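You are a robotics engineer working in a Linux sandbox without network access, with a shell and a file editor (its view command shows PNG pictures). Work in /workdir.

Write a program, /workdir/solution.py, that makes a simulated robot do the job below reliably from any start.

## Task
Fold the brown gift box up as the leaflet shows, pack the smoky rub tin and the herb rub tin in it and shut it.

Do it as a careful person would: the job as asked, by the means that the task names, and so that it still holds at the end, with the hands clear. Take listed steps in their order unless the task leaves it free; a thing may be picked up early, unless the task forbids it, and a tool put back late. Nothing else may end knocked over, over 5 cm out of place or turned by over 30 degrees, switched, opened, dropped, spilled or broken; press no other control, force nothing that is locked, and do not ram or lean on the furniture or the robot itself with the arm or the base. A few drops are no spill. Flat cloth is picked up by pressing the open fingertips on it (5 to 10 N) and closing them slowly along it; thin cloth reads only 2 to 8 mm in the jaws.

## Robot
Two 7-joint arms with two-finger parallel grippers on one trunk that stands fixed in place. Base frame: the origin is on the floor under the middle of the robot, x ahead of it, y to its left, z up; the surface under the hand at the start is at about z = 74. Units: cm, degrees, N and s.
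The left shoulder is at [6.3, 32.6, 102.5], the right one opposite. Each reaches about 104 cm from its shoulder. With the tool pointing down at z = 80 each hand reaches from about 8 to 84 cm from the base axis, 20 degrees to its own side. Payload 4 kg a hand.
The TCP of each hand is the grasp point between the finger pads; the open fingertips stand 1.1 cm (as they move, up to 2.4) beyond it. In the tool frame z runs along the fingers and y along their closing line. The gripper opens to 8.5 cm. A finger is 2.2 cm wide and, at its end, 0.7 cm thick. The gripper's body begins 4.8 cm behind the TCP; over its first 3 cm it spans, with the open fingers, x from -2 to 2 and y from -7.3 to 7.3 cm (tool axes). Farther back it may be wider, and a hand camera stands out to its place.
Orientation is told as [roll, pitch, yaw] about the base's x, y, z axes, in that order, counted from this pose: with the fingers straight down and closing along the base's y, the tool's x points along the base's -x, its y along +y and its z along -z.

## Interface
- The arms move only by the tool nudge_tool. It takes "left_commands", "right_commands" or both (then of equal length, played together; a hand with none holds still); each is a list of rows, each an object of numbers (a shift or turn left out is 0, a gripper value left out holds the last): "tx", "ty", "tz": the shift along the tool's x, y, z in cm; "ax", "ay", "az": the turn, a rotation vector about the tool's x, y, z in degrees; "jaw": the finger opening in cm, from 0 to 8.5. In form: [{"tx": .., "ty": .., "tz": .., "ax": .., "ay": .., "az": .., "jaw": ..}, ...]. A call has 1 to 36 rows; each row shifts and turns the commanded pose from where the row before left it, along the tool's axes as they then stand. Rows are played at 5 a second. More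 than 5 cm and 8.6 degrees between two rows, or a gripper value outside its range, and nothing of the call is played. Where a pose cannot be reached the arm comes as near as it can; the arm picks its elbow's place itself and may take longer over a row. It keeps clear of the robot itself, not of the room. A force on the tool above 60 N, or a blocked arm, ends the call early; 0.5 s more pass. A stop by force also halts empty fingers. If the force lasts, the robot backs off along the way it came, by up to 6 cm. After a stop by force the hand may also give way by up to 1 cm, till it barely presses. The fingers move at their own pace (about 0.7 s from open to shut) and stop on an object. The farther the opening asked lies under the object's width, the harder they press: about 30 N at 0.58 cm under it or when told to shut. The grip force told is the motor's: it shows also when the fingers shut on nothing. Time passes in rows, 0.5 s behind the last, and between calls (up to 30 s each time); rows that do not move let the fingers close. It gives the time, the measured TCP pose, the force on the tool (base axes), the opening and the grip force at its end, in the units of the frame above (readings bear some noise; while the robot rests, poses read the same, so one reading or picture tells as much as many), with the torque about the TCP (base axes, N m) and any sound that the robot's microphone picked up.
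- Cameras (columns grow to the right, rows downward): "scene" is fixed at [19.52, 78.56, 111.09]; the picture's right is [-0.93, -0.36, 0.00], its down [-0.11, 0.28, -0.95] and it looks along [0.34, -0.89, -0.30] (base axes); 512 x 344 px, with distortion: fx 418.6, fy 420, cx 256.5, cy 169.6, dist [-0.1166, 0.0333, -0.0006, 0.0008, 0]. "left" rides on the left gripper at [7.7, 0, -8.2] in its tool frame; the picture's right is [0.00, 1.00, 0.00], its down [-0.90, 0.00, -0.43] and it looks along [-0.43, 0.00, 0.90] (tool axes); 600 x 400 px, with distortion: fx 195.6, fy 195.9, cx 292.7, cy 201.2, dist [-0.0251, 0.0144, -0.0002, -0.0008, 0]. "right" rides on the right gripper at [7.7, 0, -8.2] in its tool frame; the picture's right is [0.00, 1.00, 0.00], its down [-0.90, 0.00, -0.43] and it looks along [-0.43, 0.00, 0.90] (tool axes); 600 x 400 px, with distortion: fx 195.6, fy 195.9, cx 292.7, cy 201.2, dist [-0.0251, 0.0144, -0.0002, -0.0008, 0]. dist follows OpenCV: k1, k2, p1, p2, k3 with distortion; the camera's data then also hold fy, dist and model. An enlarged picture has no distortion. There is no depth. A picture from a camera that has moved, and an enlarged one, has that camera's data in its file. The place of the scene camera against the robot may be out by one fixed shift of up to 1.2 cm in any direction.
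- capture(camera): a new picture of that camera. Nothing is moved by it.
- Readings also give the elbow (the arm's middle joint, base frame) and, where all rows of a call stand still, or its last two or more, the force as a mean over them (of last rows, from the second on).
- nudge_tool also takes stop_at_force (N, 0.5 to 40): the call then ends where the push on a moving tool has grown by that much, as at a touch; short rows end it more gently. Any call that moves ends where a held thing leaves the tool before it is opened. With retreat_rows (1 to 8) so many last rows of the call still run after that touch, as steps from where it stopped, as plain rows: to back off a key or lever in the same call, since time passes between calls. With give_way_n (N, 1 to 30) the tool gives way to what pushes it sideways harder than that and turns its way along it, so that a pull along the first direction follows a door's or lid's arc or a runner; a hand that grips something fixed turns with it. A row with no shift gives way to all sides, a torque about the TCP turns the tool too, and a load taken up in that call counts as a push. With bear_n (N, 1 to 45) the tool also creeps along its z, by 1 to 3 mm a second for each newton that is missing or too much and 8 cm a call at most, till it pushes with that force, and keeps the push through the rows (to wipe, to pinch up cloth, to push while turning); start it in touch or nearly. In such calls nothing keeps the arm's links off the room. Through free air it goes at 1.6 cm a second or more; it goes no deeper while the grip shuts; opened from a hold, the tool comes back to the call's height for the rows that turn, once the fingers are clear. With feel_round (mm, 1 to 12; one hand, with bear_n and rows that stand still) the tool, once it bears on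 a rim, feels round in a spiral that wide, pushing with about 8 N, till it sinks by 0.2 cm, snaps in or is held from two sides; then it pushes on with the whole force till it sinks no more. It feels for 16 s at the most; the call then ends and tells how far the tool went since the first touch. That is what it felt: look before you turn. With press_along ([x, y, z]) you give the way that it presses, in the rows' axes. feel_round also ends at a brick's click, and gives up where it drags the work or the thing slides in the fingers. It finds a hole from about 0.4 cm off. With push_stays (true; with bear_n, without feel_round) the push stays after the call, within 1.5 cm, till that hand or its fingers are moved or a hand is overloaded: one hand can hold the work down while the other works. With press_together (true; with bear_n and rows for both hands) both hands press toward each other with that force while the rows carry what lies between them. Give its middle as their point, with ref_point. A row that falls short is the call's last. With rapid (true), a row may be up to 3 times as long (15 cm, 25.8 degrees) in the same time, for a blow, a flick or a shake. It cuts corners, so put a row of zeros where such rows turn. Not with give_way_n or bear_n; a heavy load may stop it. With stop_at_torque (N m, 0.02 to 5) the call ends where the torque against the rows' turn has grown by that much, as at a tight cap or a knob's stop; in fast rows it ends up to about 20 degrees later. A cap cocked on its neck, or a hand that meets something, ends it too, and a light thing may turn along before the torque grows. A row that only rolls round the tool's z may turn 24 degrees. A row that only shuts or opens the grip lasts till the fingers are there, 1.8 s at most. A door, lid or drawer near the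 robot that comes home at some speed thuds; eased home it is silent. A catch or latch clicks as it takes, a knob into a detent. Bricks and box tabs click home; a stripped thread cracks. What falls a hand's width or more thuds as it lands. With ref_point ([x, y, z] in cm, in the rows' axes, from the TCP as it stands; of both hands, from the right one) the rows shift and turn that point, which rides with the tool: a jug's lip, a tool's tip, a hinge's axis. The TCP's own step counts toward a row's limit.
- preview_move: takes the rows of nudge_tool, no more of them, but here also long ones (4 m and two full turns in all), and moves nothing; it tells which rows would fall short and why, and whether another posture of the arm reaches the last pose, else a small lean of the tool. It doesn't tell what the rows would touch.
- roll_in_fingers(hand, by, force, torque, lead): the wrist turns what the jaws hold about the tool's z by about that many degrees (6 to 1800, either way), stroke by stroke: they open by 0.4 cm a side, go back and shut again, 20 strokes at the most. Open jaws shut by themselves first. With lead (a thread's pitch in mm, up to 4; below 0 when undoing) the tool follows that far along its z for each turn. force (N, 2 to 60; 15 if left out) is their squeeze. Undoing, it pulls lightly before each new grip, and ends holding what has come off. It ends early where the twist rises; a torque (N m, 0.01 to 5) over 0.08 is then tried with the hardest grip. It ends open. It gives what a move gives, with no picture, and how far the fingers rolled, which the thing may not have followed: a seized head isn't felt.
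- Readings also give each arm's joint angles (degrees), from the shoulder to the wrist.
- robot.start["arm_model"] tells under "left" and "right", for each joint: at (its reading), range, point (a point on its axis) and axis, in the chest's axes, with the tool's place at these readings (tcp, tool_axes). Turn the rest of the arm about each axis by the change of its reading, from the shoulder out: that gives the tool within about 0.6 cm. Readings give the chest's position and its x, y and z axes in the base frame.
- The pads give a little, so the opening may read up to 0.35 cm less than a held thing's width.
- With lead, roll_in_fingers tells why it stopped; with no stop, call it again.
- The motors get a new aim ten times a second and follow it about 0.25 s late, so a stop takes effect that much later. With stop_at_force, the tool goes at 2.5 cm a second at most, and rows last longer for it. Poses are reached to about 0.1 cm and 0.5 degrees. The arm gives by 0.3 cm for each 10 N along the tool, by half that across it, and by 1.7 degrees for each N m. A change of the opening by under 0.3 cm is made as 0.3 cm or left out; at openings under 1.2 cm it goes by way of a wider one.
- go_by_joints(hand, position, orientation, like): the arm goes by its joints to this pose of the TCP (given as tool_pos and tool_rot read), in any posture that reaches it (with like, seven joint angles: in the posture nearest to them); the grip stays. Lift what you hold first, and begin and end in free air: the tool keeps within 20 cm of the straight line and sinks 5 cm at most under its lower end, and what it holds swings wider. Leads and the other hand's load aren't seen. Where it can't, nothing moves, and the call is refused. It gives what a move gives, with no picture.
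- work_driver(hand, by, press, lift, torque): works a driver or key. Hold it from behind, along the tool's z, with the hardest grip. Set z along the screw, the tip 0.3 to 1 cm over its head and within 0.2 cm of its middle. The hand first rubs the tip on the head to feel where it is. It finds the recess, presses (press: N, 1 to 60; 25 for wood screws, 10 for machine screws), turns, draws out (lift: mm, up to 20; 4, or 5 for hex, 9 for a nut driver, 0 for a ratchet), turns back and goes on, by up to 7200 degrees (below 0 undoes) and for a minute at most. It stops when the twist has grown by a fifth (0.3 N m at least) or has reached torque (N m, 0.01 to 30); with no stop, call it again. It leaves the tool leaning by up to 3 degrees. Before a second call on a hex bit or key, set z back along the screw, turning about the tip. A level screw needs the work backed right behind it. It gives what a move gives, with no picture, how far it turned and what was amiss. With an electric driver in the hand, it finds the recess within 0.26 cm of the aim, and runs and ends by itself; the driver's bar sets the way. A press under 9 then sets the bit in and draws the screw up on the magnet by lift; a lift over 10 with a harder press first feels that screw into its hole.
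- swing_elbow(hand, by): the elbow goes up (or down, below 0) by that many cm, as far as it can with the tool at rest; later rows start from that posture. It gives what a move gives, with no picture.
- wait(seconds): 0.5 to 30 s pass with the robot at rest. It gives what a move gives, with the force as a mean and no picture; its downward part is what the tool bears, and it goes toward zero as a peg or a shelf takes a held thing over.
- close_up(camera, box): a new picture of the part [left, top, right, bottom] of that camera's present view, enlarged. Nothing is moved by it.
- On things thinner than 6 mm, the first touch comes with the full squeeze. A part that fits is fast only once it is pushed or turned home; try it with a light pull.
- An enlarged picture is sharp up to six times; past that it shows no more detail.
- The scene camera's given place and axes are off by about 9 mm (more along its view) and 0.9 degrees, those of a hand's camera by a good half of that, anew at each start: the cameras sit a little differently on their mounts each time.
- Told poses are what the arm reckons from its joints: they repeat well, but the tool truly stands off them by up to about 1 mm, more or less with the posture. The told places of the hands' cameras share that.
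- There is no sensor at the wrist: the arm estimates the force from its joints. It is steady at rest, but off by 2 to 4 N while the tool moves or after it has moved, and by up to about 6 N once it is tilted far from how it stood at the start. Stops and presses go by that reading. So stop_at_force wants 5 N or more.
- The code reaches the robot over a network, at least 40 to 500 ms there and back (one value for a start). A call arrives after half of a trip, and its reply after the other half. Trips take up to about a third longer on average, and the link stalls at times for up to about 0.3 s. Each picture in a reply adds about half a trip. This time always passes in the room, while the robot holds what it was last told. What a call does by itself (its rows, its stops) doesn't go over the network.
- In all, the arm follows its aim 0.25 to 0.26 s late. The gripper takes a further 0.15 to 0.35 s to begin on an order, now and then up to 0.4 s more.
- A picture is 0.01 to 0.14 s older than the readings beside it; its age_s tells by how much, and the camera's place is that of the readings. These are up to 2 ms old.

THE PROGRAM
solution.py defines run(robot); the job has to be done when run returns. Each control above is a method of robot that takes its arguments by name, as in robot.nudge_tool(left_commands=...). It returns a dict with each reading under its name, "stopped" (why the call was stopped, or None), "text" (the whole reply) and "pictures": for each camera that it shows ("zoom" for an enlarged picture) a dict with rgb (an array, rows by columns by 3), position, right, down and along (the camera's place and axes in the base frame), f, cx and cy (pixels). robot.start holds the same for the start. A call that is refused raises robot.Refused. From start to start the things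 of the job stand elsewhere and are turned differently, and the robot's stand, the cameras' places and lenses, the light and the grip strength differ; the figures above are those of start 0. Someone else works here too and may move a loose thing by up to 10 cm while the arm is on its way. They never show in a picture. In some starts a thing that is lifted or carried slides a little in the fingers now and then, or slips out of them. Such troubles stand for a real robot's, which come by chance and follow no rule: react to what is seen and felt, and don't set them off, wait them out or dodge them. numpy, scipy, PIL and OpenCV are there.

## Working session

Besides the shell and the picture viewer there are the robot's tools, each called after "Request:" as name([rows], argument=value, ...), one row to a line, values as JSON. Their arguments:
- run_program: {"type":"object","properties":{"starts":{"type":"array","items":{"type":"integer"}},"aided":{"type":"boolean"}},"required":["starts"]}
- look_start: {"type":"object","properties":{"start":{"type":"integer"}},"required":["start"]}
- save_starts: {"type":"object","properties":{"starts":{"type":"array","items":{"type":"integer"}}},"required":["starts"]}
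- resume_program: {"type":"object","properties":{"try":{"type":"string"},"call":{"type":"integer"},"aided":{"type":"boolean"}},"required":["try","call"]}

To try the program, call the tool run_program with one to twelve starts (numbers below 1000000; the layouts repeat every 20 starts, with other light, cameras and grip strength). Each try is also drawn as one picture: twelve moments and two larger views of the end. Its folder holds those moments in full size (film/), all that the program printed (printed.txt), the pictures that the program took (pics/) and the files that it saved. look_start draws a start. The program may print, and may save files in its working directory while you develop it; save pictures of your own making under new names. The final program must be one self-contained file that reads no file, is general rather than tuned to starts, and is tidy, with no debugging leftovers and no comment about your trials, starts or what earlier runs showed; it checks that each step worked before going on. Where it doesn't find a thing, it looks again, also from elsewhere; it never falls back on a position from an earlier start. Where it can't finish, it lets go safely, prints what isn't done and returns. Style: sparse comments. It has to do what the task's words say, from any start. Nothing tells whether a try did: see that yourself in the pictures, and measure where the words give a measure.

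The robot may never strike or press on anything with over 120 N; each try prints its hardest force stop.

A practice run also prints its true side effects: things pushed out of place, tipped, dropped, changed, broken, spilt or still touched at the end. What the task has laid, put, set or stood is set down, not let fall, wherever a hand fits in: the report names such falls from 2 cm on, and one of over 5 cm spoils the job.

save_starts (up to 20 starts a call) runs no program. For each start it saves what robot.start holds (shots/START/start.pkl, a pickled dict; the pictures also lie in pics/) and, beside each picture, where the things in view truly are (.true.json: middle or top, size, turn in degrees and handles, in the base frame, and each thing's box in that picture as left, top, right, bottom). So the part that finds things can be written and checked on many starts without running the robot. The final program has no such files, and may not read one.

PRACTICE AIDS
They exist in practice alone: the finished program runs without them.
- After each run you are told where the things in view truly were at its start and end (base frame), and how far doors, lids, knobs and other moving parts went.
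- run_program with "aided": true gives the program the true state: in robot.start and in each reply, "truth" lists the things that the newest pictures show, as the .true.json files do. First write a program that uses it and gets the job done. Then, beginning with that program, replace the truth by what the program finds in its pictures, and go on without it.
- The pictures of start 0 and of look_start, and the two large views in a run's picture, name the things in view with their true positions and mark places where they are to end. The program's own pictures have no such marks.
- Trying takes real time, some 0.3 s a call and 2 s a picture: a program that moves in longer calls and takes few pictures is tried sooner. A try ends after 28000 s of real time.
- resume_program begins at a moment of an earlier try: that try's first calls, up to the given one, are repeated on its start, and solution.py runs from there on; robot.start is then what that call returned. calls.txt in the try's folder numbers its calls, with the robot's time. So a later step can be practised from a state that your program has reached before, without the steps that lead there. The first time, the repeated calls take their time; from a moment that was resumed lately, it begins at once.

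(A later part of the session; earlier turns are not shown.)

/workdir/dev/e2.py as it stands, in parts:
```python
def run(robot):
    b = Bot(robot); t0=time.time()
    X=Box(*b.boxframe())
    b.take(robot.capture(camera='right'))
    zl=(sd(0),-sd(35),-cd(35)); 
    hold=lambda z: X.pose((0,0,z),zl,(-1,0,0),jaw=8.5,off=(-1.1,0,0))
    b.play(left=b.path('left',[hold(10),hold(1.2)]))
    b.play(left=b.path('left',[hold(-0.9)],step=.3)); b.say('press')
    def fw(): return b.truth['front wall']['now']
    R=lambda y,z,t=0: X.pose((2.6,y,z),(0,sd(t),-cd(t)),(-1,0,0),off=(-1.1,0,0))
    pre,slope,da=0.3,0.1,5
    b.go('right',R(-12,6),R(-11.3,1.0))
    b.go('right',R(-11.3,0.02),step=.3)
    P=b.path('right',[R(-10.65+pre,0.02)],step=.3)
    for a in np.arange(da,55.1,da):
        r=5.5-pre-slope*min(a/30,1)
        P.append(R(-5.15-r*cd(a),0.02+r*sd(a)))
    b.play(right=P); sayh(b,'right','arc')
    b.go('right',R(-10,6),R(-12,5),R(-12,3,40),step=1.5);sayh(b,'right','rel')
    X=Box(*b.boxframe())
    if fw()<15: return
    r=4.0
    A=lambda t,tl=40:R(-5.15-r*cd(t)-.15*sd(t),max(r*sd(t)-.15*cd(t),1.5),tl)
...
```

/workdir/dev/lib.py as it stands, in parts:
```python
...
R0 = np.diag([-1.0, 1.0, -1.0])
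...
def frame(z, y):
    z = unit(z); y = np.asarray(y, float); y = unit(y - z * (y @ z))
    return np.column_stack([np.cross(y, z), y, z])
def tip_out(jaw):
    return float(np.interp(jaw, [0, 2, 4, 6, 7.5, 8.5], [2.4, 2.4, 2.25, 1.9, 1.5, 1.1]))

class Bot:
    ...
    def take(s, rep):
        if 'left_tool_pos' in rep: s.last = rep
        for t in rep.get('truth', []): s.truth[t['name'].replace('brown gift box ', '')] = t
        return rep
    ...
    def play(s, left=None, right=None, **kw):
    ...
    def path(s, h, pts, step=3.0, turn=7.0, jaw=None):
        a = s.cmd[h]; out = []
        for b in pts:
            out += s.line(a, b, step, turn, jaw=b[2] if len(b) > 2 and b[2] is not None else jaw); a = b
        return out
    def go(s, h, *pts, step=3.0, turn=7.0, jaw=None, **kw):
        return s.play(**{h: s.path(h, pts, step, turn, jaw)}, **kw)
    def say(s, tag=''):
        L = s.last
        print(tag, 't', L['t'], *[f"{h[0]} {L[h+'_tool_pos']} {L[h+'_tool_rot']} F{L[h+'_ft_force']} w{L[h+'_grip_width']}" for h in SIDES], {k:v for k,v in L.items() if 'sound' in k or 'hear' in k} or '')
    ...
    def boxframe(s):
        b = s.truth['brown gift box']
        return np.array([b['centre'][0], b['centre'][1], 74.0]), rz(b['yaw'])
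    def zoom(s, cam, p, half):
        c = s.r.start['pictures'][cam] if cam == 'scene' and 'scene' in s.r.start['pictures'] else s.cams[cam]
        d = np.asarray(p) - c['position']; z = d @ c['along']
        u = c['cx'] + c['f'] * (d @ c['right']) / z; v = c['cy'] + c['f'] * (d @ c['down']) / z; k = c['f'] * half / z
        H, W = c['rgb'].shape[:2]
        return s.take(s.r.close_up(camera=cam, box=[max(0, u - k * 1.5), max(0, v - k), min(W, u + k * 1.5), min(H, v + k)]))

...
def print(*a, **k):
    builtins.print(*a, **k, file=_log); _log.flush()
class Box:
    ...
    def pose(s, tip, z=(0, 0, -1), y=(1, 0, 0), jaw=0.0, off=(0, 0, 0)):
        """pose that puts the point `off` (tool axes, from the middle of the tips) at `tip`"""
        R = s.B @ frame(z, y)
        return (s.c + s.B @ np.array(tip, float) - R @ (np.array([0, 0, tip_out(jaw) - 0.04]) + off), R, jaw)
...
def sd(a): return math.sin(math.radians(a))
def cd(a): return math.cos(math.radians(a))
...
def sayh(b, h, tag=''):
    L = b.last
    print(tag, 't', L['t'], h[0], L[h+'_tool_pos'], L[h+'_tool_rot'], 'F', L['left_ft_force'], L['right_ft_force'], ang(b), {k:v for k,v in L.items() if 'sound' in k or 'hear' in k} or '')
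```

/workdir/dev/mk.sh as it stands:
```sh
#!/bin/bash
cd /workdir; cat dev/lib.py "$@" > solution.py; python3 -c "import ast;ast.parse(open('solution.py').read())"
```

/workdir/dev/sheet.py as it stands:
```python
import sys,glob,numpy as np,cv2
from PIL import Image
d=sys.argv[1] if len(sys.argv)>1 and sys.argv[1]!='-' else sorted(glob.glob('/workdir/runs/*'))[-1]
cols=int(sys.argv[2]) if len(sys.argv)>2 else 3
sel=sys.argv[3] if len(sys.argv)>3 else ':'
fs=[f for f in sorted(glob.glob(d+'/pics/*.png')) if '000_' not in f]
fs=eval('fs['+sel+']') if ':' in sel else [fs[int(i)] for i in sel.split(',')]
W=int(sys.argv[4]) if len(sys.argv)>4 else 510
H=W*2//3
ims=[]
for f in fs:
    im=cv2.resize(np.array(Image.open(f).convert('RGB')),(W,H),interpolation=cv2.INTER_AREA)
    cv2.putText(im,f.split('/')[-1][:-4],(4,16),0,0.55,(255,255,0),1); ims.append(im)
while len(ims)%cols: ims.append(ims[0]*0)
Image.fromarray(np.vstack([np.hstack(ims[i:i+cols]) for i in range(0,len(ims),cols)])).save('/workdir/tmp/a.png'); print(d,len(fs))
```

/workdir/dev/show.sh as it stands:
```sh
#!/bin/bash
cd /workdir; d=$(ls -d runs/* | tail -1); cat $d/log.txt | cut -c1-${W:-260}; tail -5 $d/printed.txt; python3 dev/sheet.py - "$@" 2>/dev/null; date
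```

Request:
run_program(starts=[17], aided=true)

```text
start 17: the program ran to its end; ended at 18 s after 7 calls; force stops 0; side effects: gift is still touched; picture: runs/009_start17/film.png
truly, at the start (base frame, cm): brown gift box middle [43.9, 5.0, 74.1], turned -88.0 degrees; smoky rub tin middle [46.5, 32.0, 75.2], turned -59.0 degrees; brown gift box inside top [44.3, 5.0, 74.3], turned -88.0 degrees; herb rub tin middle [39.4, -22.8, 75.2], turned -53.0 degrees; brown gift box right inner wall middle [44.4, -12.2, 74.1], turned to -0.0 degrees (shut 90.0, open 0.0); brown gift box right wall top middle [44.3, -9.2, 74.1], turned to -0.0 degrees (shut 90.0, open 0.0); brown gift box right back ear middle [51.9, -5.0, 74.1], turned to 0.0 degrees (shut 90.0, open 0.0); brown gift box right outer wall middle [44.2, -6.1, 74.1], turned to -0.0 degrees (shut 90.0, open 0.0); brown gift box right lid wing middle [59.8, -3.7, 74.1], turned to 0.0 degrees (shut 90.0, open 0.0); brown gift box right front ear middle [36.4, -5.5, 74.1], turned to -0.0 degrees (shut 90.0, open 0.0); brown gift box back wall middle [51.8, 5.2, 74.1], turned to -0.0 degrees (shut 90.0, open 0.0); brown gift box left inner wall middle [43.3, 22.2, 74.1], turned to -0.0 degrees (shut 90.0, open 0.0); brown gift box left wall top middle [43.4, 19.2, 74.1], turned to -0.0 degrees (shut 90.0, open 0.0); brown gift box lid middle [59.5, 5.5, 74.1], turned to -0.0 degrees (shut 90.0, open 0.0); brown gift box left outer wall middle [43.5, 16.1, 74.1], turned to -0.0 degrees (shut 90.0, open 0.0); brown gift box left back ear middle [51.3, 15.5, 74.1], turned to 0.0 degrees (shut 90.0, open 0.0)
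truly, at the end (base frame, cm): brown gift box middle [43.9, 5.0, 74.1], turned -88.0 degrees; smoky rub tin middle [46.5, 32.0, 75.2], turned -59.0 degrees; brown gift box inside top [44.3, 5.0, 74.3], turned -88.0 degrees; herb rub tin middle [39.4, -22.8, 75.2], turned -53.0 degrees; brown gift box front wall middle [36.1, 4.7, 74.2], turned to 0.3 degrees (shut 90.0, open 0.0); brown gift box back wall middle [51.8, 5.2, 74.1], turned to 0.0 degrees (shut 90.0, open 0.0); brown gift box right front ear middle [36.5, -5.5, 74.2], turned to 0.0 degrees (shut 90.0, open 0.0); brown gift box right outer wall middle [44.3, -6.1, 74.1], turned to 0.0 degrees (shut 90.0, open 0.0); brown gift box left outer wall middle [43.6, 16.0, 74.1], turned to 0.0 degrees (shut 90.0, open 0.0); brown gift box left front ear middle [35.8, 14.9, 74.2], turned to 0.0 degrees (shut 90.0, open 0.0); brown gift box right back ear middle [52.0, -5.0, 74.1], turned to 0.0 degrees (shut 90.0, open 0.0); brown gift box left back ear middle [51.4, 15.4, 74.1], turned to 0.0 degrees (shut 90.0, open 0.0); brown gift box right wall top middle [44.4, -9.2, 74.2], turned to -0.0 degrees (shut 90.0, open 0.0); brown gift box left wall top middle [43.5, 19.1, 74.2], turned to -0.0 degrees (shut 90.0, open 0.0); brown gift box lid middle [59.6, 5.5, 74.2], turned to -0.0 degrees (shut 90.0, open 0.0); brown gift box right inner wall middle [44.5, -12.2, 74.2], turned to -0.0 degrees (shut 90.0, open 0.0)
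truly, parts that move: brown gift box right inner wall turns from 90 (shut) to 0 (open) degrees: -0 at the start, -0 to -0 on the way, -0 at the end; brown gift box right wall top turns from 90 (shut) to 0 (open) degrees: -0 at the start, -0 to -0 on the way, -0 at the end; brown gift box right back ear turns from 90 (shut) to 0 (open) degrees: 0 at the start, 0 to 0 on the way, 0 at the end; brown gift box right outer wall turns from 90 (shut) to 0 (open) degrees: -0 at the start, -0 to -0 on the way, 0 at the end; brown gift box right lid wing turns from 90 (shut) to 0 (open) degrees: 0 at the start, 0 to 0 on the way, 0 at the end; brown gift box right front ear turns from 90 (shut) to 0 (open) degrees: -0 at the start, -0 to -0 on the way, 0 at the end; brown gift box back wall turns from 90 (shut) to 0 (open) degrees: -0 at the start, -0 to -0 on the way, 0 at the end; brown gift box left inner wall turns from 90 (shut) to 0 (open) degrees: -0 at the start, -0 to -0 on the way, -0 at the end
```

```bash
cd /workdir; dev/show.sh 3
```

```text
press t 5.9 l [43.64, 5.0, 75.69] [0.1, 34.9, 2.3] F[-5.3, 6.7, 21.5] w8.56 r [51.08, -18.43, 97.74] [0.0, -0.1, 0.0] F[-0.5, -0.7, -1.6] w8.52 
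arc t 14.5 r [34.92, 2.1, 80.53] [0.0, -0.1, 1.9] F [-4.4, 6.0, 21.1] [-1.3, -0.8, -0.7]  box[43.9, 5.0, 74.1] -88.0 tilt0 
rel t 17.5 r [29.74, 1.91, 78.1] [0.0, -40.1, 2.1] F [-3.8, 5.6, 21.0] [-1.8, 1.0, -1.1]  box[43.9, 5.0, 74.1] -88.0 tilt0 
/workdir/runs/009_start17 1
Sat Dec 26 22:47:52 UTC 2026
```

```bash
cd /workdir; python3 - <<'E'
s=open('/workdir/dev/e2.py').read()
s=s.replace("pre,slope,da=0.3,0.1,5","pre,slope,da=0.4,0.1,5").replace("    for a in np.arange(da,55.1,da):","    P+=[P[-1]]*3\n    for a in [2]+list(np.arange(da,55.1,da)):").replace("hold(-0.9)","hold(-1.1)")
s=s.replace("R(-11.3,0.02),step","R(-11.3,-0.03),step").replace("[R(-10.65+pre,0.02)]","[R(-10.65+pre,-0.03)]")
open('/workdir/dev/e2.py','w').write(s)
E
dev/mk.sh dev/e2.py
```

```text
(no output)
```

Request:
run_program(starts=[17], aided=true)

```text
start 17: the program ran to its end; ended at 18 s after 7 calls; force stops 0; side effects: gift is still touched; picture: runs/010_start17/film.png
truly, at the start (base frame, cm): brown gift box middle [43.9, 5.0, 74.1], turned -88.0 degrees; smoky rub tin middle [46.5, 32.0, 75.2], turned -59.0 degrees; brown gift box inside top [44.3, 5.0, 74.3], turned -88.0 degrees; herb rub tin middle [39.4, -22.8, 75.2], turned -53.0 degrees; brown gift box right inner wall middle [44.4, -12.2, 74.1], turned to -0.0 degrees (shut 90.0, open 0.0); brown gift box right wall top middle [44.3, -9.2, 74.1], turned to -0.0 degrees (shut 90.0, open 0.0); brown gift box right back ear middle [51.9, -5.0, 74.1], turned to 0.0 degrees (shut 90.0, open 0.0); brown gift box right outer wall middle [44.2, -6.1, 74.1], turned to -0.0 degrees (shut 90.0, open 0.0); brown gift box right lid wing middle [59.8, -3.7, 74.1], turned to 0.0 degrees (shut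 90.0, open 0.0); brown gift box right front ear middle [36.4, -5.5, 74.1], turned to -0.0 degrees (shut 90.0, open 0.0); brown gift box back wall middle [51.8, 5.2, 74.1], turned to -0.0 degrees (shut 90.0, open 0.0); brown gift box left inner wall middle [43.3, 22.2, 74.1], turned to -0.0 degrees (shut 90.0, open 0.0); brown gift box left wall top middle [43.4, 19.2, 74.1], turned to -0.0 degrees (shut 90.0, open 0.0); brown gift box lid middle [59.5, 5.5, 74.1], turned to -0.0 degrees (shut 90.0, open 0.0); brown gift box left outer wall middle [43.5, 16.1, 74.1], turned to -0.0 degrees (shut 90.0, open 0.0); brown gift box left back ear middle [51.3, 15.5, 74.1], turned to 0.0 degrees (shut 90.0, open 0.0)
truly, at the end (base frame, cm): brown gift box middle [43.9, 5.0, 74.1], turned -88.0 degrees; smoky rub tin middle [46.5, 32.0, 75.2], turned -59.0 degrees; brown gift box inside top [44.3, 5.0, 74.3], turned -88.0 degrees; herb rub tin middle [39.4, -22.8, 75.2], turned -53.0 degrees; brown gift box front wall middle [36.1, 4.7, 74.2], turned to 0.1 degrees (shut 90.0, open 0.0); brown gift box back wall middle [51.8, 5.2, 74.1], turned to 0.0 degrees (shut 90.0, open 0.0); brown gift box right front ear middle [36.5, -5.5, 74.2], turned to 0.0 degrees (shut 90.0, open 0.0); brown gift box right outer wall middle [44.3, -6.1, 74.1], turned to 0.0 degrees (shut 90.0, open 0.0); brown gift box left outer wall middle [43.6, 16.1, 74.1], turned to 0.0 degrees (shut 90.0, open 0.0); brown gift box left front ear middle [35.8, 14.9, 74.2], turned to 0.0 degrees (shut 90.0, open 0.0); brown gift box right back ear middle [52.0, -5.0, 74.2], turned to 0.0 degrees (shut 90.0, open 0.0); brown gift box left back ear middle [51.3, 15.4, 74.1], turned to 0.0 degrees (shut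 90.0, open 0.0); brown gift box right wall top middle [44.4, -9.2, 74.2], turned to -0.0 degrees (shut 90.0, open 0.0); brown gift box left wall top middle [43.5, 19.1, 74.2], turned to -0.0 degrees (shut 90.0, open 0.0); brown gift box lid middle [59.6, 5.5, 74.2], turned to -0.0 degrees (shut 90.0, open 0.0); brown gift box right inner wall middle [44.5, -12.2, 74.2], turned to -0.0 degrees (shut 90.0, open 0.0)
truly, parts that move: brown gift box right inner wall turns from 90 (shut) to 0 (open) degrees: -0 at the start, -0 to -0 on the way, -0 at the end; brown gift box right wall top turns from 90 (shut) to 0 (open) degrees: -0 at the start, -0 to -0 on the way, -0 at the end; brown gift box right back ear turns from 90 (shut) to 0 (open) degrees: 0 at the start, 0 to 0 on the way, 0 at the end; brown gift box right outer wall turns from 90 (shut) to 0 (open) degrees: -0 at the start, -0 to -0 on the way, 0 at the end; brown gift box right lid wing turns from 90 (shut) to 0 (open) degrees: 0 at the start, 0 to 0 on the way, 0 at the end; brown gift box right front ear turns from 90 (shut) to 0 (open) degrees: -0 at the start, -0 to -0 on the way, 0 at the end; brown gift box back wall turns from 90 (shut) to 0 (open) degrees: -0 at the start, -0 to -0 on the way, 0 at the end; brown gift box left inner wall turns from 90 (shut) to 0 (open) degrees: -0 at the start, -0 to -0 on the way, -0 at the end
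```

```bash
cd /workdir; dev/show.sh 3
```

```text
press t 5.9 l [43.63, 4.99, 75.68] [0.0, 34.8, 1.8] F[-5.6, 6.1, 25.8] w8.56 r [51.07, -18.43, 97.75] [0.0, -0.1, 0.0] F[-1.0, -0.4, -2.1] w8.52 
arc t 15.3 r [34.89, 2.13, 80.48] [0.0, -0.2, 1.9] F [-4.6, 5.7, 25.5] [-0.4, 0.3, -0.9]  box[43.9, 5.0, 74.1] -88.0 tilt0 
rel t 18.3 r [29.69, 1.88, 78.1] [0.5, -40.1, 1.3] F [-4.0, 5.4, 25.5] [-1.2, -0.2, -1.4]  box[43.9, 5.0, 74.1] -88.0 tilt0 
/workdir/runs/010_start17 1
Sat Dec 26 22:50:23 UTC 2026
```

```bash
cd /workdir; cat > dev/e3.py <<'E'
def run(robot):
    b = Bot(robot); t0=time.time()
    b.take(robot.capture(camera='right'))
    def fw(): return b.truth['front wall']['now']
    # one hand: finger A on the floor next to the crease, finger B on the edge
    def onehand(squeeze,press):
        X=Box(*b.boxframe()); j=6.2
        def P(a,jaw,dz=0,j0=j):
            # pivot: outer tip edge of finger A
            R=X.B@frame((0,-sd(a),-cd(a)),(0,cd(a),-sd(a)))
            piv=X.c+X.B@np.array([3,-11.0+j0+0.75,0.3+dz])
            return (piv-R@np.array([0,jaw/2+0.75,tip_out(jaw)-.04]),R,jaw)
        b.go('right',P(-3,j,6),P(-3,j,1)); b.go('right',P(-3,j,-press),step=.3); sayh(b,'right','down')
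        b.play(right=[P(-3,w,-press) for w in np.linspace(j,j-.35-squeeze,3)[1:]]+[P(-3,j-.35-squeeze,-press)]*3); sayh(b,'right','sq'); print(b.last['right_grip_width'],b.last['right_grasp_force'])
        a0=-3
        for a in (5,20,45):
            b.play(right=[P(t,j-.35-squeeze,-press) for t in np.linspace(a0,a,5)[1:]]); sayh(b,'right',a); a0=a; print(b.last['right_grip_width'],b.last['right_grasp_force'])
            if fw()<a*.4: break
        if fw()>20: b.zoom('scene',X.c+[-6,0,4],8)
        b.play(right=[P(a0,j+1,-press)]*2); b.go('right',P(a0,j+1,3),P(0,j+1,8)); sayh(b,'right','off')
        return fw()>10
    for sq,pr in ((0.4,0.9),(1.0,1.2)):
        if onehand(sq,pr): break
    X=Box(*b.boxframe())
    R=lambda y,z,t=0: X.pose((2.6,y,z),(0,sd(t),-cd(t)),(-1,0,0),off=(-1.1,0,0))
    b.go('right',R(-14,10))
    zl=(sd(0),-sd(35),-cd(35)); 
    hold=lambda z,y=0: X.pose((0,y,z),zl,(-1,0,0),jaw=8.5,off=(-1.1,0,0))
    b.play(left=b.path('left',[hold(10),hold(1.2)]))
    b.play(left=b.path('left',[hold(-1.6)],step=.3)); b.say('press')
    if fw()<10:
      for pre in (0.7,):
        b.go('right',R(-12,6),R(-11.3,1.0))
        b.go('right',R(-11.3,0.0),step=.3); sayh(b,'right','table')
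        b.go('right',R(-10.65+pre,0.0),step=.2); sayh(b,'right','push')
        r=5.5-pre; a0=0
        for a in (6,20,55):
            b.play(right=[R(-5.15-r*cd(t),r*sd(t)) for t in np.linspace(a0,a,5)[1:]]); sayh(b,'right',a); a0=a
        b.go('right',R(-10,6),R(-12,5),step=1.5);sayh(b,'right','rel')
    if fw()<10: return
    X=Box(*b.boxframe())
    r=4.0
    A=lambda t,tl=40:R(-5.15-r*cd(t)-.15*sd(t),max(r*sd(t)-.15*cd(t),1.5),tl)
    b.go('right',R(-12,5,40),R(-11.5,1.5,40),step=1.5);sayh(b,'right','low')
    for a in (60,90,105,120,135):
        if a==120: b.play(left=b.path('left',[hold(1),hold(1,3),hold(-1.2,3)],step=.7))
        b.play(right=b.path('right',[A(t) for t in np.linspace(max(fw()-8,22),a,8)],step=1)+[A(a)]*2); sayh(b,'right',a)
        b.play(right=b.path('right',[A(t) for t in np.linspace(a,max(a-60,10),8)],step=1)+[A(max(a-60,10))]*2); sayh(b,'right','back')
    b.take(robot.wait(seconds=10)); sayh(b,'right','wait')
    b.zoom('scene',X.c+[0,0,4],11)
    print(time.time()-t0)
E
dev/mk.sh dev/e3.py
```

```text
(no output)
```

Request:
run_program(starts=[17], aided=true)

```text
start 17: the program ran to its end; ended at 82 s after 34 calls; force stops 0; side effects: gift is still touched; gift front is still touched; picture: runs/011_start17/film.png
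truly, at the start (base frame, cm): brown gift box middle [43.9, 5.0, 74.1], turned -88.0 degrees; smoky rub tin middle [46.5, 32.0, 75.2], turned -59.0 degrees; brown gift box inside top [44.3, 5.0, 74.3], turned -88.0 degrees; herb rub tin middle [39.4, -22.8, 75.2], turned -53.0 degrees; brown gift box right inner wall middle [44.4, -12.2, 74.1], turned to -0.0 degrees (shut 90.0, open 0.0); brown gift box right wall top middle [44.3, -9.2, 74.1], turned to -0.0 degrees (shut 90.0, open 0.0); brown gift box right back ear middle [51.9, -5.0, 74.1], turned to 0.0 degrees (shut 90.0, open 0.0); brown gift box right outer wall middle [44.2, -6.1, 74.1], turned to -0.0 degrees (shut 90.0, open 0.0); brown gift box right lid wing middle [59.8, -3.7, 74.1], turned to 0.0 degrees (shut 90.0, open 0.0); brown gift box right front ear middle [36.4, -5.5, 74.1], turned to -0.0 degrees (shut 90.0, open 0.0); brown gift box back wall middle [51.8, 5.2, 74.1], turned to -0.0 degrees (shut 90.0, open 0.0); brown gift box left inner wall middle [43.3, 22.2, 74.1], turned to -0.0 degrees (shut 90.0, open 0.0); brown gift box left wall top middle [43.4, 19.2, 74.1], turned to -0.0 degrees (shut 90.0, open 0.0); brown gift box lid middle [59.5, 5.5, 74.1], turned to -0.0 degrees (shut 90.0, open 0.0); brown gift box left outer wall middle [43.5, 16.1, 74.1], turned to -0.0 degrees (shut 90.0, open 0.0); brown gift box left back ear middle [51.3, 15.5, 74.1], turned to 0.0 degrees (shut 90.0, open 0.0)
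truly, at the end (base frame, cm): brown gift box middle [44.6, 4.7, 74.1], turned -89.0 degrees; smoky rub tin middle [46.5, 32.0, 75.2], turned -59.0 degrees; brown gift box inside top [45.0, 4.7, 74.3], turned -89.0 degrees; herb rub tin middle [39.4, -22.8, 75.2], turned -53.0 degrees; brown gift box front wall middle [38.6, 4.6, 76.7], turned to 73.1 degrees (shut 90.0, open 0.0); brown gift box back wall middle [52.5, 4.9, 74.1], turned to 0.0 degrees (shut 90.0, open 0.0); brown gift box right front ear middle [38.9, -5.6, 76.6], turned to -0.1 degrees (shut 90.0, open 0.0); brown gift box left outer wall middle [44.4, 15.8, 74.2], turned to 0.1 degrees (shut 90.0, open 0.0); brown gift box right outer wall middle [44.8, -6.4, 74.2], turned to 0.1 degrees (shut 90.0, open 0.0); brown gift box left back ear middle [52.1, 15.1, 74.2], turned to 0.4 degrees (shut 90.0, open 0.0); brown gift box right back ear middle [52.5, -5.3, 74.2], turned to 0.2 degrees (shut 90.0, open 0.0); brown gift box lid middle [60.2, 5.0, 74.2], turned to -0.0 degrees (shut 90.0, open 0.0); brown gift box left front ear middle [38.5, 14.8, 76.6], turned to -0.1 degrees (shut 90.0, open 0.0); brown gift box left wall top middle [44.3, 18.9, 74.2], turned to -0.1 degrees (shut 90.0, open 0.0); brown gift box right wall top middle [44.8, -9.5, 74.2], turned to -0.1 degrees (shut 90.0, open 0.0); brown gift box left lid wing middle [60.1, 14.2, 74.2], turned to 0.1 degrees (shut 90.0, open 0.0)
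truly, parts that move: brown gift box right inner wall turns from 90 (shut) to 0 (open) degrees: -0 at the start, -0 to -0 on the way, -0 at the end; brown gift box right wall top turns from 90 (shut) to 0 (open) degrees: -0 at the start, -0.1 to -0 on the way, -0.1 at the end; brown gift box right back ear turns from 90 (shut) to 0 (open) degrees: 0 at the start, 0 to 0.2 on the way, 0.2 at the end; brown gift box right outer wall turns from 90 (shut) to 0 (open) degrees: -0 at the start, -0 to 1 on the way, 0.1 at the end; brown gift box right lid wing turns from 90 (shut) to 0 (open) degrees: 0 at the start, 0 to 0 on the way, 0 at the end; brown gift box right front ear turns from 90 (shut) to 0 (open) degrees: -0 at the start, -0.1 to 1 on the way, -0.1 at the end; brown gift box back wall turns from 90 (shut) to 0 (open) degrees: -0 at the start, -0.1 to -0 on the way, 0 at the end; brown gift box left inner wall turns from 90 (shut) to 0 (open) degrees: -0 at the start, -0.1 to -0 on the way, -0.1 at the end
```

```bash
cd /workdir; dev/show.sh 3
```

```text
down t 5.9 r [36.09, 1.76, 75.93] [2.6, -0.1, -87.9] F [0.2, 0.9, -0.3] [-3.1, -4.3, 18.7]  box[43.9, 5.0, 74.1] -88.0 tilt0 
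sq t 7.6 r [36.18, 1.84, 76.11] [2.6, 0.0, -87.8] F [0.1, 1.1, -0.3] [-8.2, -4.4, 18.9]  box[43.9, 5.1, 74.1] -88.0 tilt0 
5.72 11.2
5 t 9.0 r [36.67, 1.94, 76.42] [-4.3, 0.2, -87.9] F [0.5, 1.4, 0.1] [-4.2, -1.0, 13.6] FW=7 box[44.2, 5.1, 74.1] -89.0 tilt0 
5.64 8.4
STOPPED stopped in row 4 (right hand): the held thing left the tool; the comma
20 t 11.0 r [37.65, 1.88, 76.78] [-19.1, 0.3, -87.9] F [1.2, 1.3, 0.8] [-0.9, 0.9, -0.2]  box[44.0, 5.0, 74.2] -89.0 tilt0 
5.48 0.0
off t 14.3 r [35.69, 1.65, 83.84] [-0.2, 0.1, -88.0] F [1.9, 1.0, 0.5] [-0.6, -1.3, -1.1]  box[43.8, 4.9, 74.2] -89.0 tilt0 
down t 18.3 r [35.93, 1.84, 75.89] [2.6, 0.1, -88.9] F [1.9, 1.1, 0.6] [-5.9, -5.2, 23.7]  box[43.8, 4.9, 74.1] -89.0 tilt0 
sq t 20.5 r [36.27, 2.01, 76.19] [2.5, 0.2, -88.8] F [1.7, 1.0, 0.7] [-10.5, -3.5, 25.6] RFE=1 FW=1 box[44.3, 5.0, 74.2] -89.0 tilt0 
5.24 17.1
5 t 21.9 r [36.89, 2.1, 76.53] [-3.9, 0.4, -88.9] F [2.0, 1.4, 0.4] [-6.0, -1.6, 21.2] ROW=1 RFE=1 LOW=1 FW=8 box[44.8, 5.1, 74.2] -89.0 tilt0 
5.08 12.8
20 t 24.0 r [37.64, 2.09, 77.14] [-19.0, 0.5, -88.8] F [1.7, 0.7, -0.5] [-4.5, -0.2, 18.8] ROW=1 RFE=1 LOW=1 FW=22 box[44.8, 5.1, 74.1] -89.0 tilt0 
5.16 13.6
45 t 25.5 r [39.08, 2.09, 77.79] [-44.2, 0.4, -88.8] F [1.8, 1.6, -0.7] [-3.1, 0.7, 16.4] ROW=1 RFE=1 LOW=1 FW=47 box[44.8, 5.1, 74.1] -89.0 tilt0 
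5.08 9.6
off t 29.2 r [35.56, 1.74, 83.8] [-0.2, 0.1, -89.2] F [0.7, 1.0, 0.4] [-0.2, 0.2, -2.8] RFE=1 FW=20 box[44.4, 4.9, 74.2] -89.0 tilt0 
press t 38.6 l [44.06, 4.85, 75.68] [0.1, 34.7, 0.8] F[-7.1, 7.8, 35.0] w8.56 r [29.38, 2.05, 86.3] [0.2, -0.1, 0.7] F[-1.4, -0.8, -1.6] w0.0 
low t 41.2 r [30.56, 1.93, 76.54] [0.2, -40.2, 0.6] F [-7.1, 7.4, 35.0] [-1.9, -0.6, -0.9] RFE=1 FW=20 box[44.4, 4.8, 74.1] -89.0 tilt0 
60 t 44.3 r [34.66, 2.0, 78.34] [0.1, -39.7, 0.8] F [-6.8, 7.4, 34.9] [-5.2, 0.4, -4.8] RFE=1 FW=56 box[44.4, 4.8, 74.1] -89.0 tilt0 
back t 47.0 r [33.01, 1.98, 76.57] [0.1, -40.1, 0.8] F [-6.5, 7.2, 34.8] [-2.3, 0.3, -0.8] RFE=1 FW=28 box[44.4, 4.8, 74.1] -89.0 tilt0 
90 t 49.6 r [36.64, 2.06, 79.11] [0.2, -39.9, 0.8] F [-6.3, 7.0, 34.5] [-5.2, 0.2, -1.6] RFE=1 FW=87 box[44.4, 4.8, 74.1] -89.0 tilt0 
back t 52.3 r [33.38, 1.96, 76.9] [0.1, -40.1, 0.8] F [-6.4, 6.9, 34.6] [-1.2, -0.2, -1.5] RFE=1 FW=44 box[44.4, 4.8, 74.1] -89.0 tilt0 
105 t 55.0 r [37.69, 2.07, 79.02] [0.2, -39.9, 0.8] F [-5.8, 6.7, 34.4] [-5.5, -2.1, -1.2] RFE=1 FW=103 box[44.4, 4.8, 74.1] -89.0 tilt0 
back t 57.6 r [34.06, 1.98, 77.75] [0.1, -40.1, 0.8] F [-5.8, 6.5, 34.6] [-0.3, -1.1, -0.2] RFE=1 FW=52 box[44.5, 4.8, 74.1] -89.0 tilt0 
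120 t 63.5 r [38.75, 2.06, 78.66] [0.1, -40.0, 0.8] F [-8.0, 5.3, 26.8] [-5.2, 1.0, -0.5] RFE=1 FW=119 box[44.5, 4.8, 74.1] -89.0 tilt0 
back t 66.2 r [34.82, 2.0, 78.37] [0.1, -40.1, 0.8] F [-7.7, 4.3, 27.2] [-0.4, -1.1, -0.6] RFE=1 FW=61 box[44.5, 4.8, 74.1] -89.0 tilt0 
135 t 68.9 r [39.57, 2.12, 78.08] [0.1, -40.0, 0.8] F [-7.3, 4.2, 27.0] [-5.5, -1.1, -0.5] FW=134 box[44.5, 4.8, 74.1] -89.0 tilt0 
back t 71.5 r [35.82, 1.99, 78.86] [0.1, -40.1, 0.8] F [-7.4, 4.0, 27.0] [-1.4, 0.1, -0.5] FW=73 box[44.5, 4.7, 74.1] -89.0 tilt0 
wait t 82.2 r [35.84, 2.0, 78.87] [0.1, -40.1, 0.8] F [-6.9, 3.4, 27.0] [-1.1, 0.2, -0.6] FW=73 box[44.6, 4.7, 74.1] -89.0 tilt0 
185.70375728607178
/workdir/runs/011_start17 3
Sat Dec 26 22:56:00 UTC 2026
```

```bash
cd /workdir
cat > tmp/rect.py <<'E'
import sys,json,numpy as np,cv2
from PIL import Image
def rect(path,c,yaw,S=30,z=74.3,xr=(-22,22),yr=(-13,27)):
    J=json.load(open(path[:-4]+'.json')); im=np.array(Image.open(path).convert('RGB'))
    xs=np.arange(xr[0],xr[1],1/S); ys=np.arange(yr[1],yr[0],-1/S); X,Y=np.meshgrid(xs,ys)
    a=np.radians(yaw); P=np.stack([c[0]+X*np.cos(a)-Y*np.sin(a),c[1]+X*np.sin(a)+Y*np.cos(a),X*0+z],-1)-J['position']
    d=P@J['along']; u=P@J['right']/d; v=P@J['down']/d
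    if 'dist' in J:
        k1,k2,p1,p2,k3=J['dist']; r=u*u+v*v; g=1+k1*r+k2*r*r
        u,v=u*g+2*p1*u*v+p2*(r+2*u*u),v*g+p1*(r+2*v*v)+2*p2*u*v
    return cv2.remap(im,(J['cx']+J['f']*u).astype('f4'),(J['cy']+J.get('fy',J['f'])*v).astype('f4'),cv2.INTER_CUBIC)
if __name__=='__main__':
    o=rect('runs/002_start0/pics/007_zoom.png',(44.9,11.0),-150)
    Image.fromarray(o).save('tmp/a.png')
E
cat > dev/e4.py <<'E'
def run(robot):
    b = Bot(robot); X=Box(*b.boxframe())
    b.go('left',(np.array([45,40,105.]),R0))
    # camera straight down over parts of the blank
    for at in ((0,6),(13,0),(9,-6),(9,9),(5,19)):
        Rm=X.B@frame((0,-0.431,-0.902),(-1,0,0))
        h=36 if at==(0,6) else 19
        cam=X.c+X.B@np.array([at[0],at[1],h]); p=cam-Rm@np.array([7.7,0,-8.2])
        b.go('right',(p,Rm)); b.play(right=[(p,Rm)]*2)
        b.take(robot.close_up(camera='right',box=[120,40,470,275] if h==36 else [180,110,405,260]))
E
dev/mk.sh dev/e4.py; python3 - <<'E'
import os
for gl in ('osmesa','egl'):
    print(gl,os.system(f"MUJOCO_GL={gl} python3 -c \"import mujoco;m=mujoco.MjModel.from_xml_string('<mujoco><worldbody><geom size=\\'1\\'/></worldbody></mujoco>');r=mujoco.Renderer(m);print('ok')\" 2>&1 | tail -1"))
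E
```

```text
AttributeError: 'NoneType' object has no attribute 'glGetError'
AttributeError: 'NoneType' object has no attribute 'eglQueryString'
osmesa 0
egl 0
```

Request:
run_program(starts=[17], aided=true)

```text
start 17: the program ran to its end; ended at 17 s after 16 calls; force stops 0; side effects: none; picture: runs/012_start17/film.png
truly, at the start (base frame, cm): brown gift box middle [43.9, 5.0, 74.1], turned -88.0 degrees; smoky rub tin middle [46.5, 32.0, 75.2], turned -59.0 degrees; brown gift box inside top [44.3, 5.0, 74.3], turned -88.0 degrees; herb rub tin middle [39.4, -22.8, 75.2], turned -53.0 degrees; brown gift box right inner wall middle [44.4, -12.2, 74.1], turned to -0.0 degrees (shut 90.0, open 0.0); brown gift box right wall top middle [44.3, -9.2, 74.1], turned to -0.0 degrees (shut 90.0, open 0.0); brown gift box right back ear middle [51.9, -5.0, 74.1], turned to 0.0 degrees (shut 90.0, open 0.0); brown gift box right outer wall middle [44.2, -6.1, 74.1], turned to -0.0 degrees (shut 90.0, open 0.0); brown gift box right lid wing middle [59.8, -3.7, 74.1], turned to 0.0 degrees (shut 90.0, open 0.0); brown gift box right front ear middle [36.4, -5.5, 74.1], turned to -0.0 degrees (shut 90.0, open 0.0); brown gift box back wall middle [51.8, 5.2, 74.1], turned to -0.0 degrees (shut 90.0, open 0.0); brown gift box left inner wall middle [43.3, 22.2, 74.1], turned to -0.0 degrees (shut 90.0, open 0.0); brown gift box left wall top middle [43.4, 19.2, 74.1], turned to -0.0 degrees (shut 90.0, open 0.0); brown gift box lid middle [59.5, 5.5, 74.1], turned to -0.0 degrees (shut 90.0, open 0.0); brown gift box left outer wall middle [43.5, 16.1, 74.1], turned to -0.0 degrees (shut 90.0, open 0.0); brown gift box left back ear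 middle [51.3, 15.5, 74.1], turned to 0.0 degrees (shut 90.0, open 0.0)
truly, at the end (base frame, cm): brown gift box middle [43.9, 5.0, 74.1], turned -88.0 degrees; smoky rub tin middle [46.5, 32.0, 75.2], turned -59.0 degrees; brown gift box inside top [44.3, 5.0, 74.3], turned -88.0 degrees; herb rub tin middle [39.4, -22.8, 75.2], turned -53.0 degrees; brown gift box right lid wing middle [59.8, -3.7, 74.1], turned to 0.0 degrees (shut 90.0, open 0.0); brown gift box right back ear middle [51.9, -5.0, 74.1], turned to 0.0 degrees (shut 90.0, open 0.0); brown gift box lid middle [59.5, 5.5, 74.1], turned to -0.0 degrees (shut 90.0, open 0.0); brown gift box tuck flap middle [66.9, 5.7, 74.1], turned to -0.0 degrees (shut 90.0, open 0.0); brown gift box back wall middle [51.8, 5.2, 74.1], turned to -0.0 degrees (shut 90.0, open 0.0); brown gift box right outer wall middle [44.2, -6.1, 74.1], turned to -0.0 degrees (shut 90.0, open 0.0); brown gift box right wall top middle [44.3, -9.2, 74.1], turned to -0.0 degrees (shut 90.0, open 0.0); brown gift box right inner wall middle [44.4, -12.2, 74.1], turned to -0.0 degrees (shut 90.0, open 0.0); brown gift box left lid wing middle [59.3, 14.7, 74.1], turned to 0.0 degrees (shut 90.0, open 0.0); brown gift box left back ear middle [51.3, 15.5, 74.1], turned to 0.0 degrees (shut 90.0, open 0.0); brown gift box right front ear middle [36.4, -5.5, 74.1], turned to -0.0 degrees (shut 90.0, open 0.0); brown gift box front wall middle [36.0, 4.7, 74.1], turned to 0.0 degrees (shut 90.0, open 0.0)
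truly, parts that move: brown gift box right inner wall turns from 90 (shut) to 0 (open) degrees: -0 at the start, -0 to -0 on the way, -0 at the end; brown gift box right wall top turns from 90 (shut) to 0 (open) degrees: -0 at the start, -0 to -0 on the way, -0 at the end; brown gift box right back ear turns from 90 (shut) to 0 (open) degrees: 0 at the start, 0 to 0 on the way, 0 at the end; brown gift box right outer wall turns from 90 (shut) to 0 (open) degrees: -0 at the start, -0 to -0 on the way, -0 at the end; brown gift box right lid wing turns from 90 (shut) to 0 (open) degrees: 0 at the start, 0 to 0 on the way, 0 at the end; brown gift box right front ear turns from 90 (shut) to 0 (open) degrees: -0 at the start, -0 to -0 on the way, -0 at the end; brown gift box back wall turns from 90 (shut) to 0 (open) degrees: -0 at the start, -0 to -0 on the way, -0 at the end; brown gift box left inner wall turns from 90 (shut) to 0 (open) degrees: -0 at the start, -0 to -0 on the way, -0 at the end
```

```bash
cd /workdir; dev/show.sh 3; ls runs/012*/pics
```

```text
/workdir/runs/012_start17 5
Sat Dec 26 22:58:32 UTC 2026
000_left.json
000_left.png
000_right.json
000_right.png
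000_scene.json
000_scene.png
004_zoom.json
004_zoom.png
008_zoom.json
008_zoom.png
011_zoom.json
011_zoom.png
015_zoom.json
015_zoom.png
018_zoom.json
018_zoom.png
```

View /workdir/tmp/a.png

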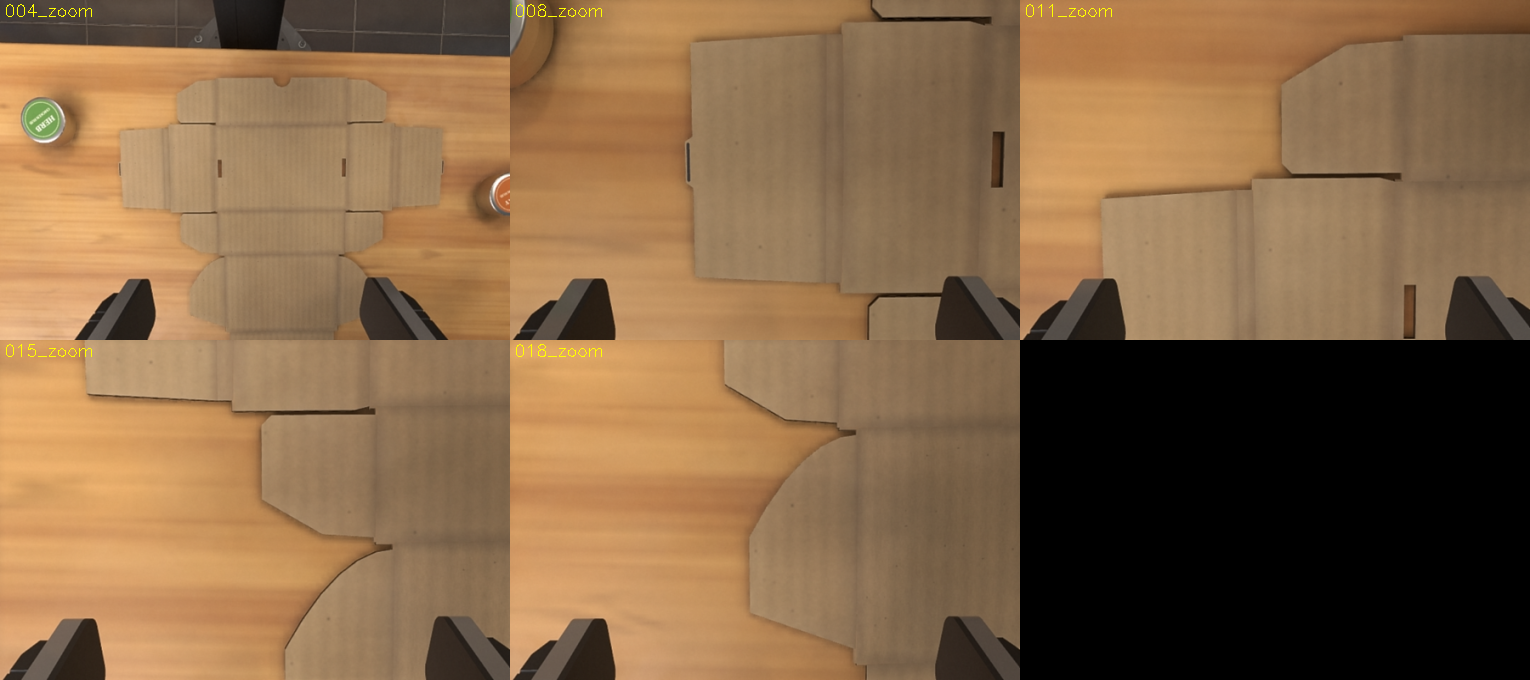

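```bash
cd /workdir; python3 - <<'E'
import sys; sys.path.insert(0,'tmp')
from rect import *
def g(f,xr,yr,S=48):
    o=rect('runs/012_start17/pics/'+f+'_zoom.png',(43.9,5.0),-88.2,S,xr=xr,yr=yr)
    for x in range(xr[0],xr[1]):
        for y in range(yr[0],yr[1]):
            cv2.circle(o,(int((x-xr[0])*S),int((yr[1]-y)*S)),1,(0,0,255),-1)
        cv2.putText(o,str(x),(int((x-xr[0])*S)-5,12),0,.4,(0,0,255),1)
    for y in range(yr[0],yr[1]): cv2.putText(o,str(y),(0,int((yr[1]-y)*S)+4),0,.4,(0,0,255),1)
    return o
a=g('008',(6,22),(-6,7)); b=g('011',(-1,15),(-12,1)); c=g('015',(2,18),(3,16)); d=g('018',(-1,15),(13,26))
Image.fromarray(np.vstack([np.hstack([a,b]),np.hstack([c,d])])).save('tmp/a.png')
E
```

```text
(no output)
```

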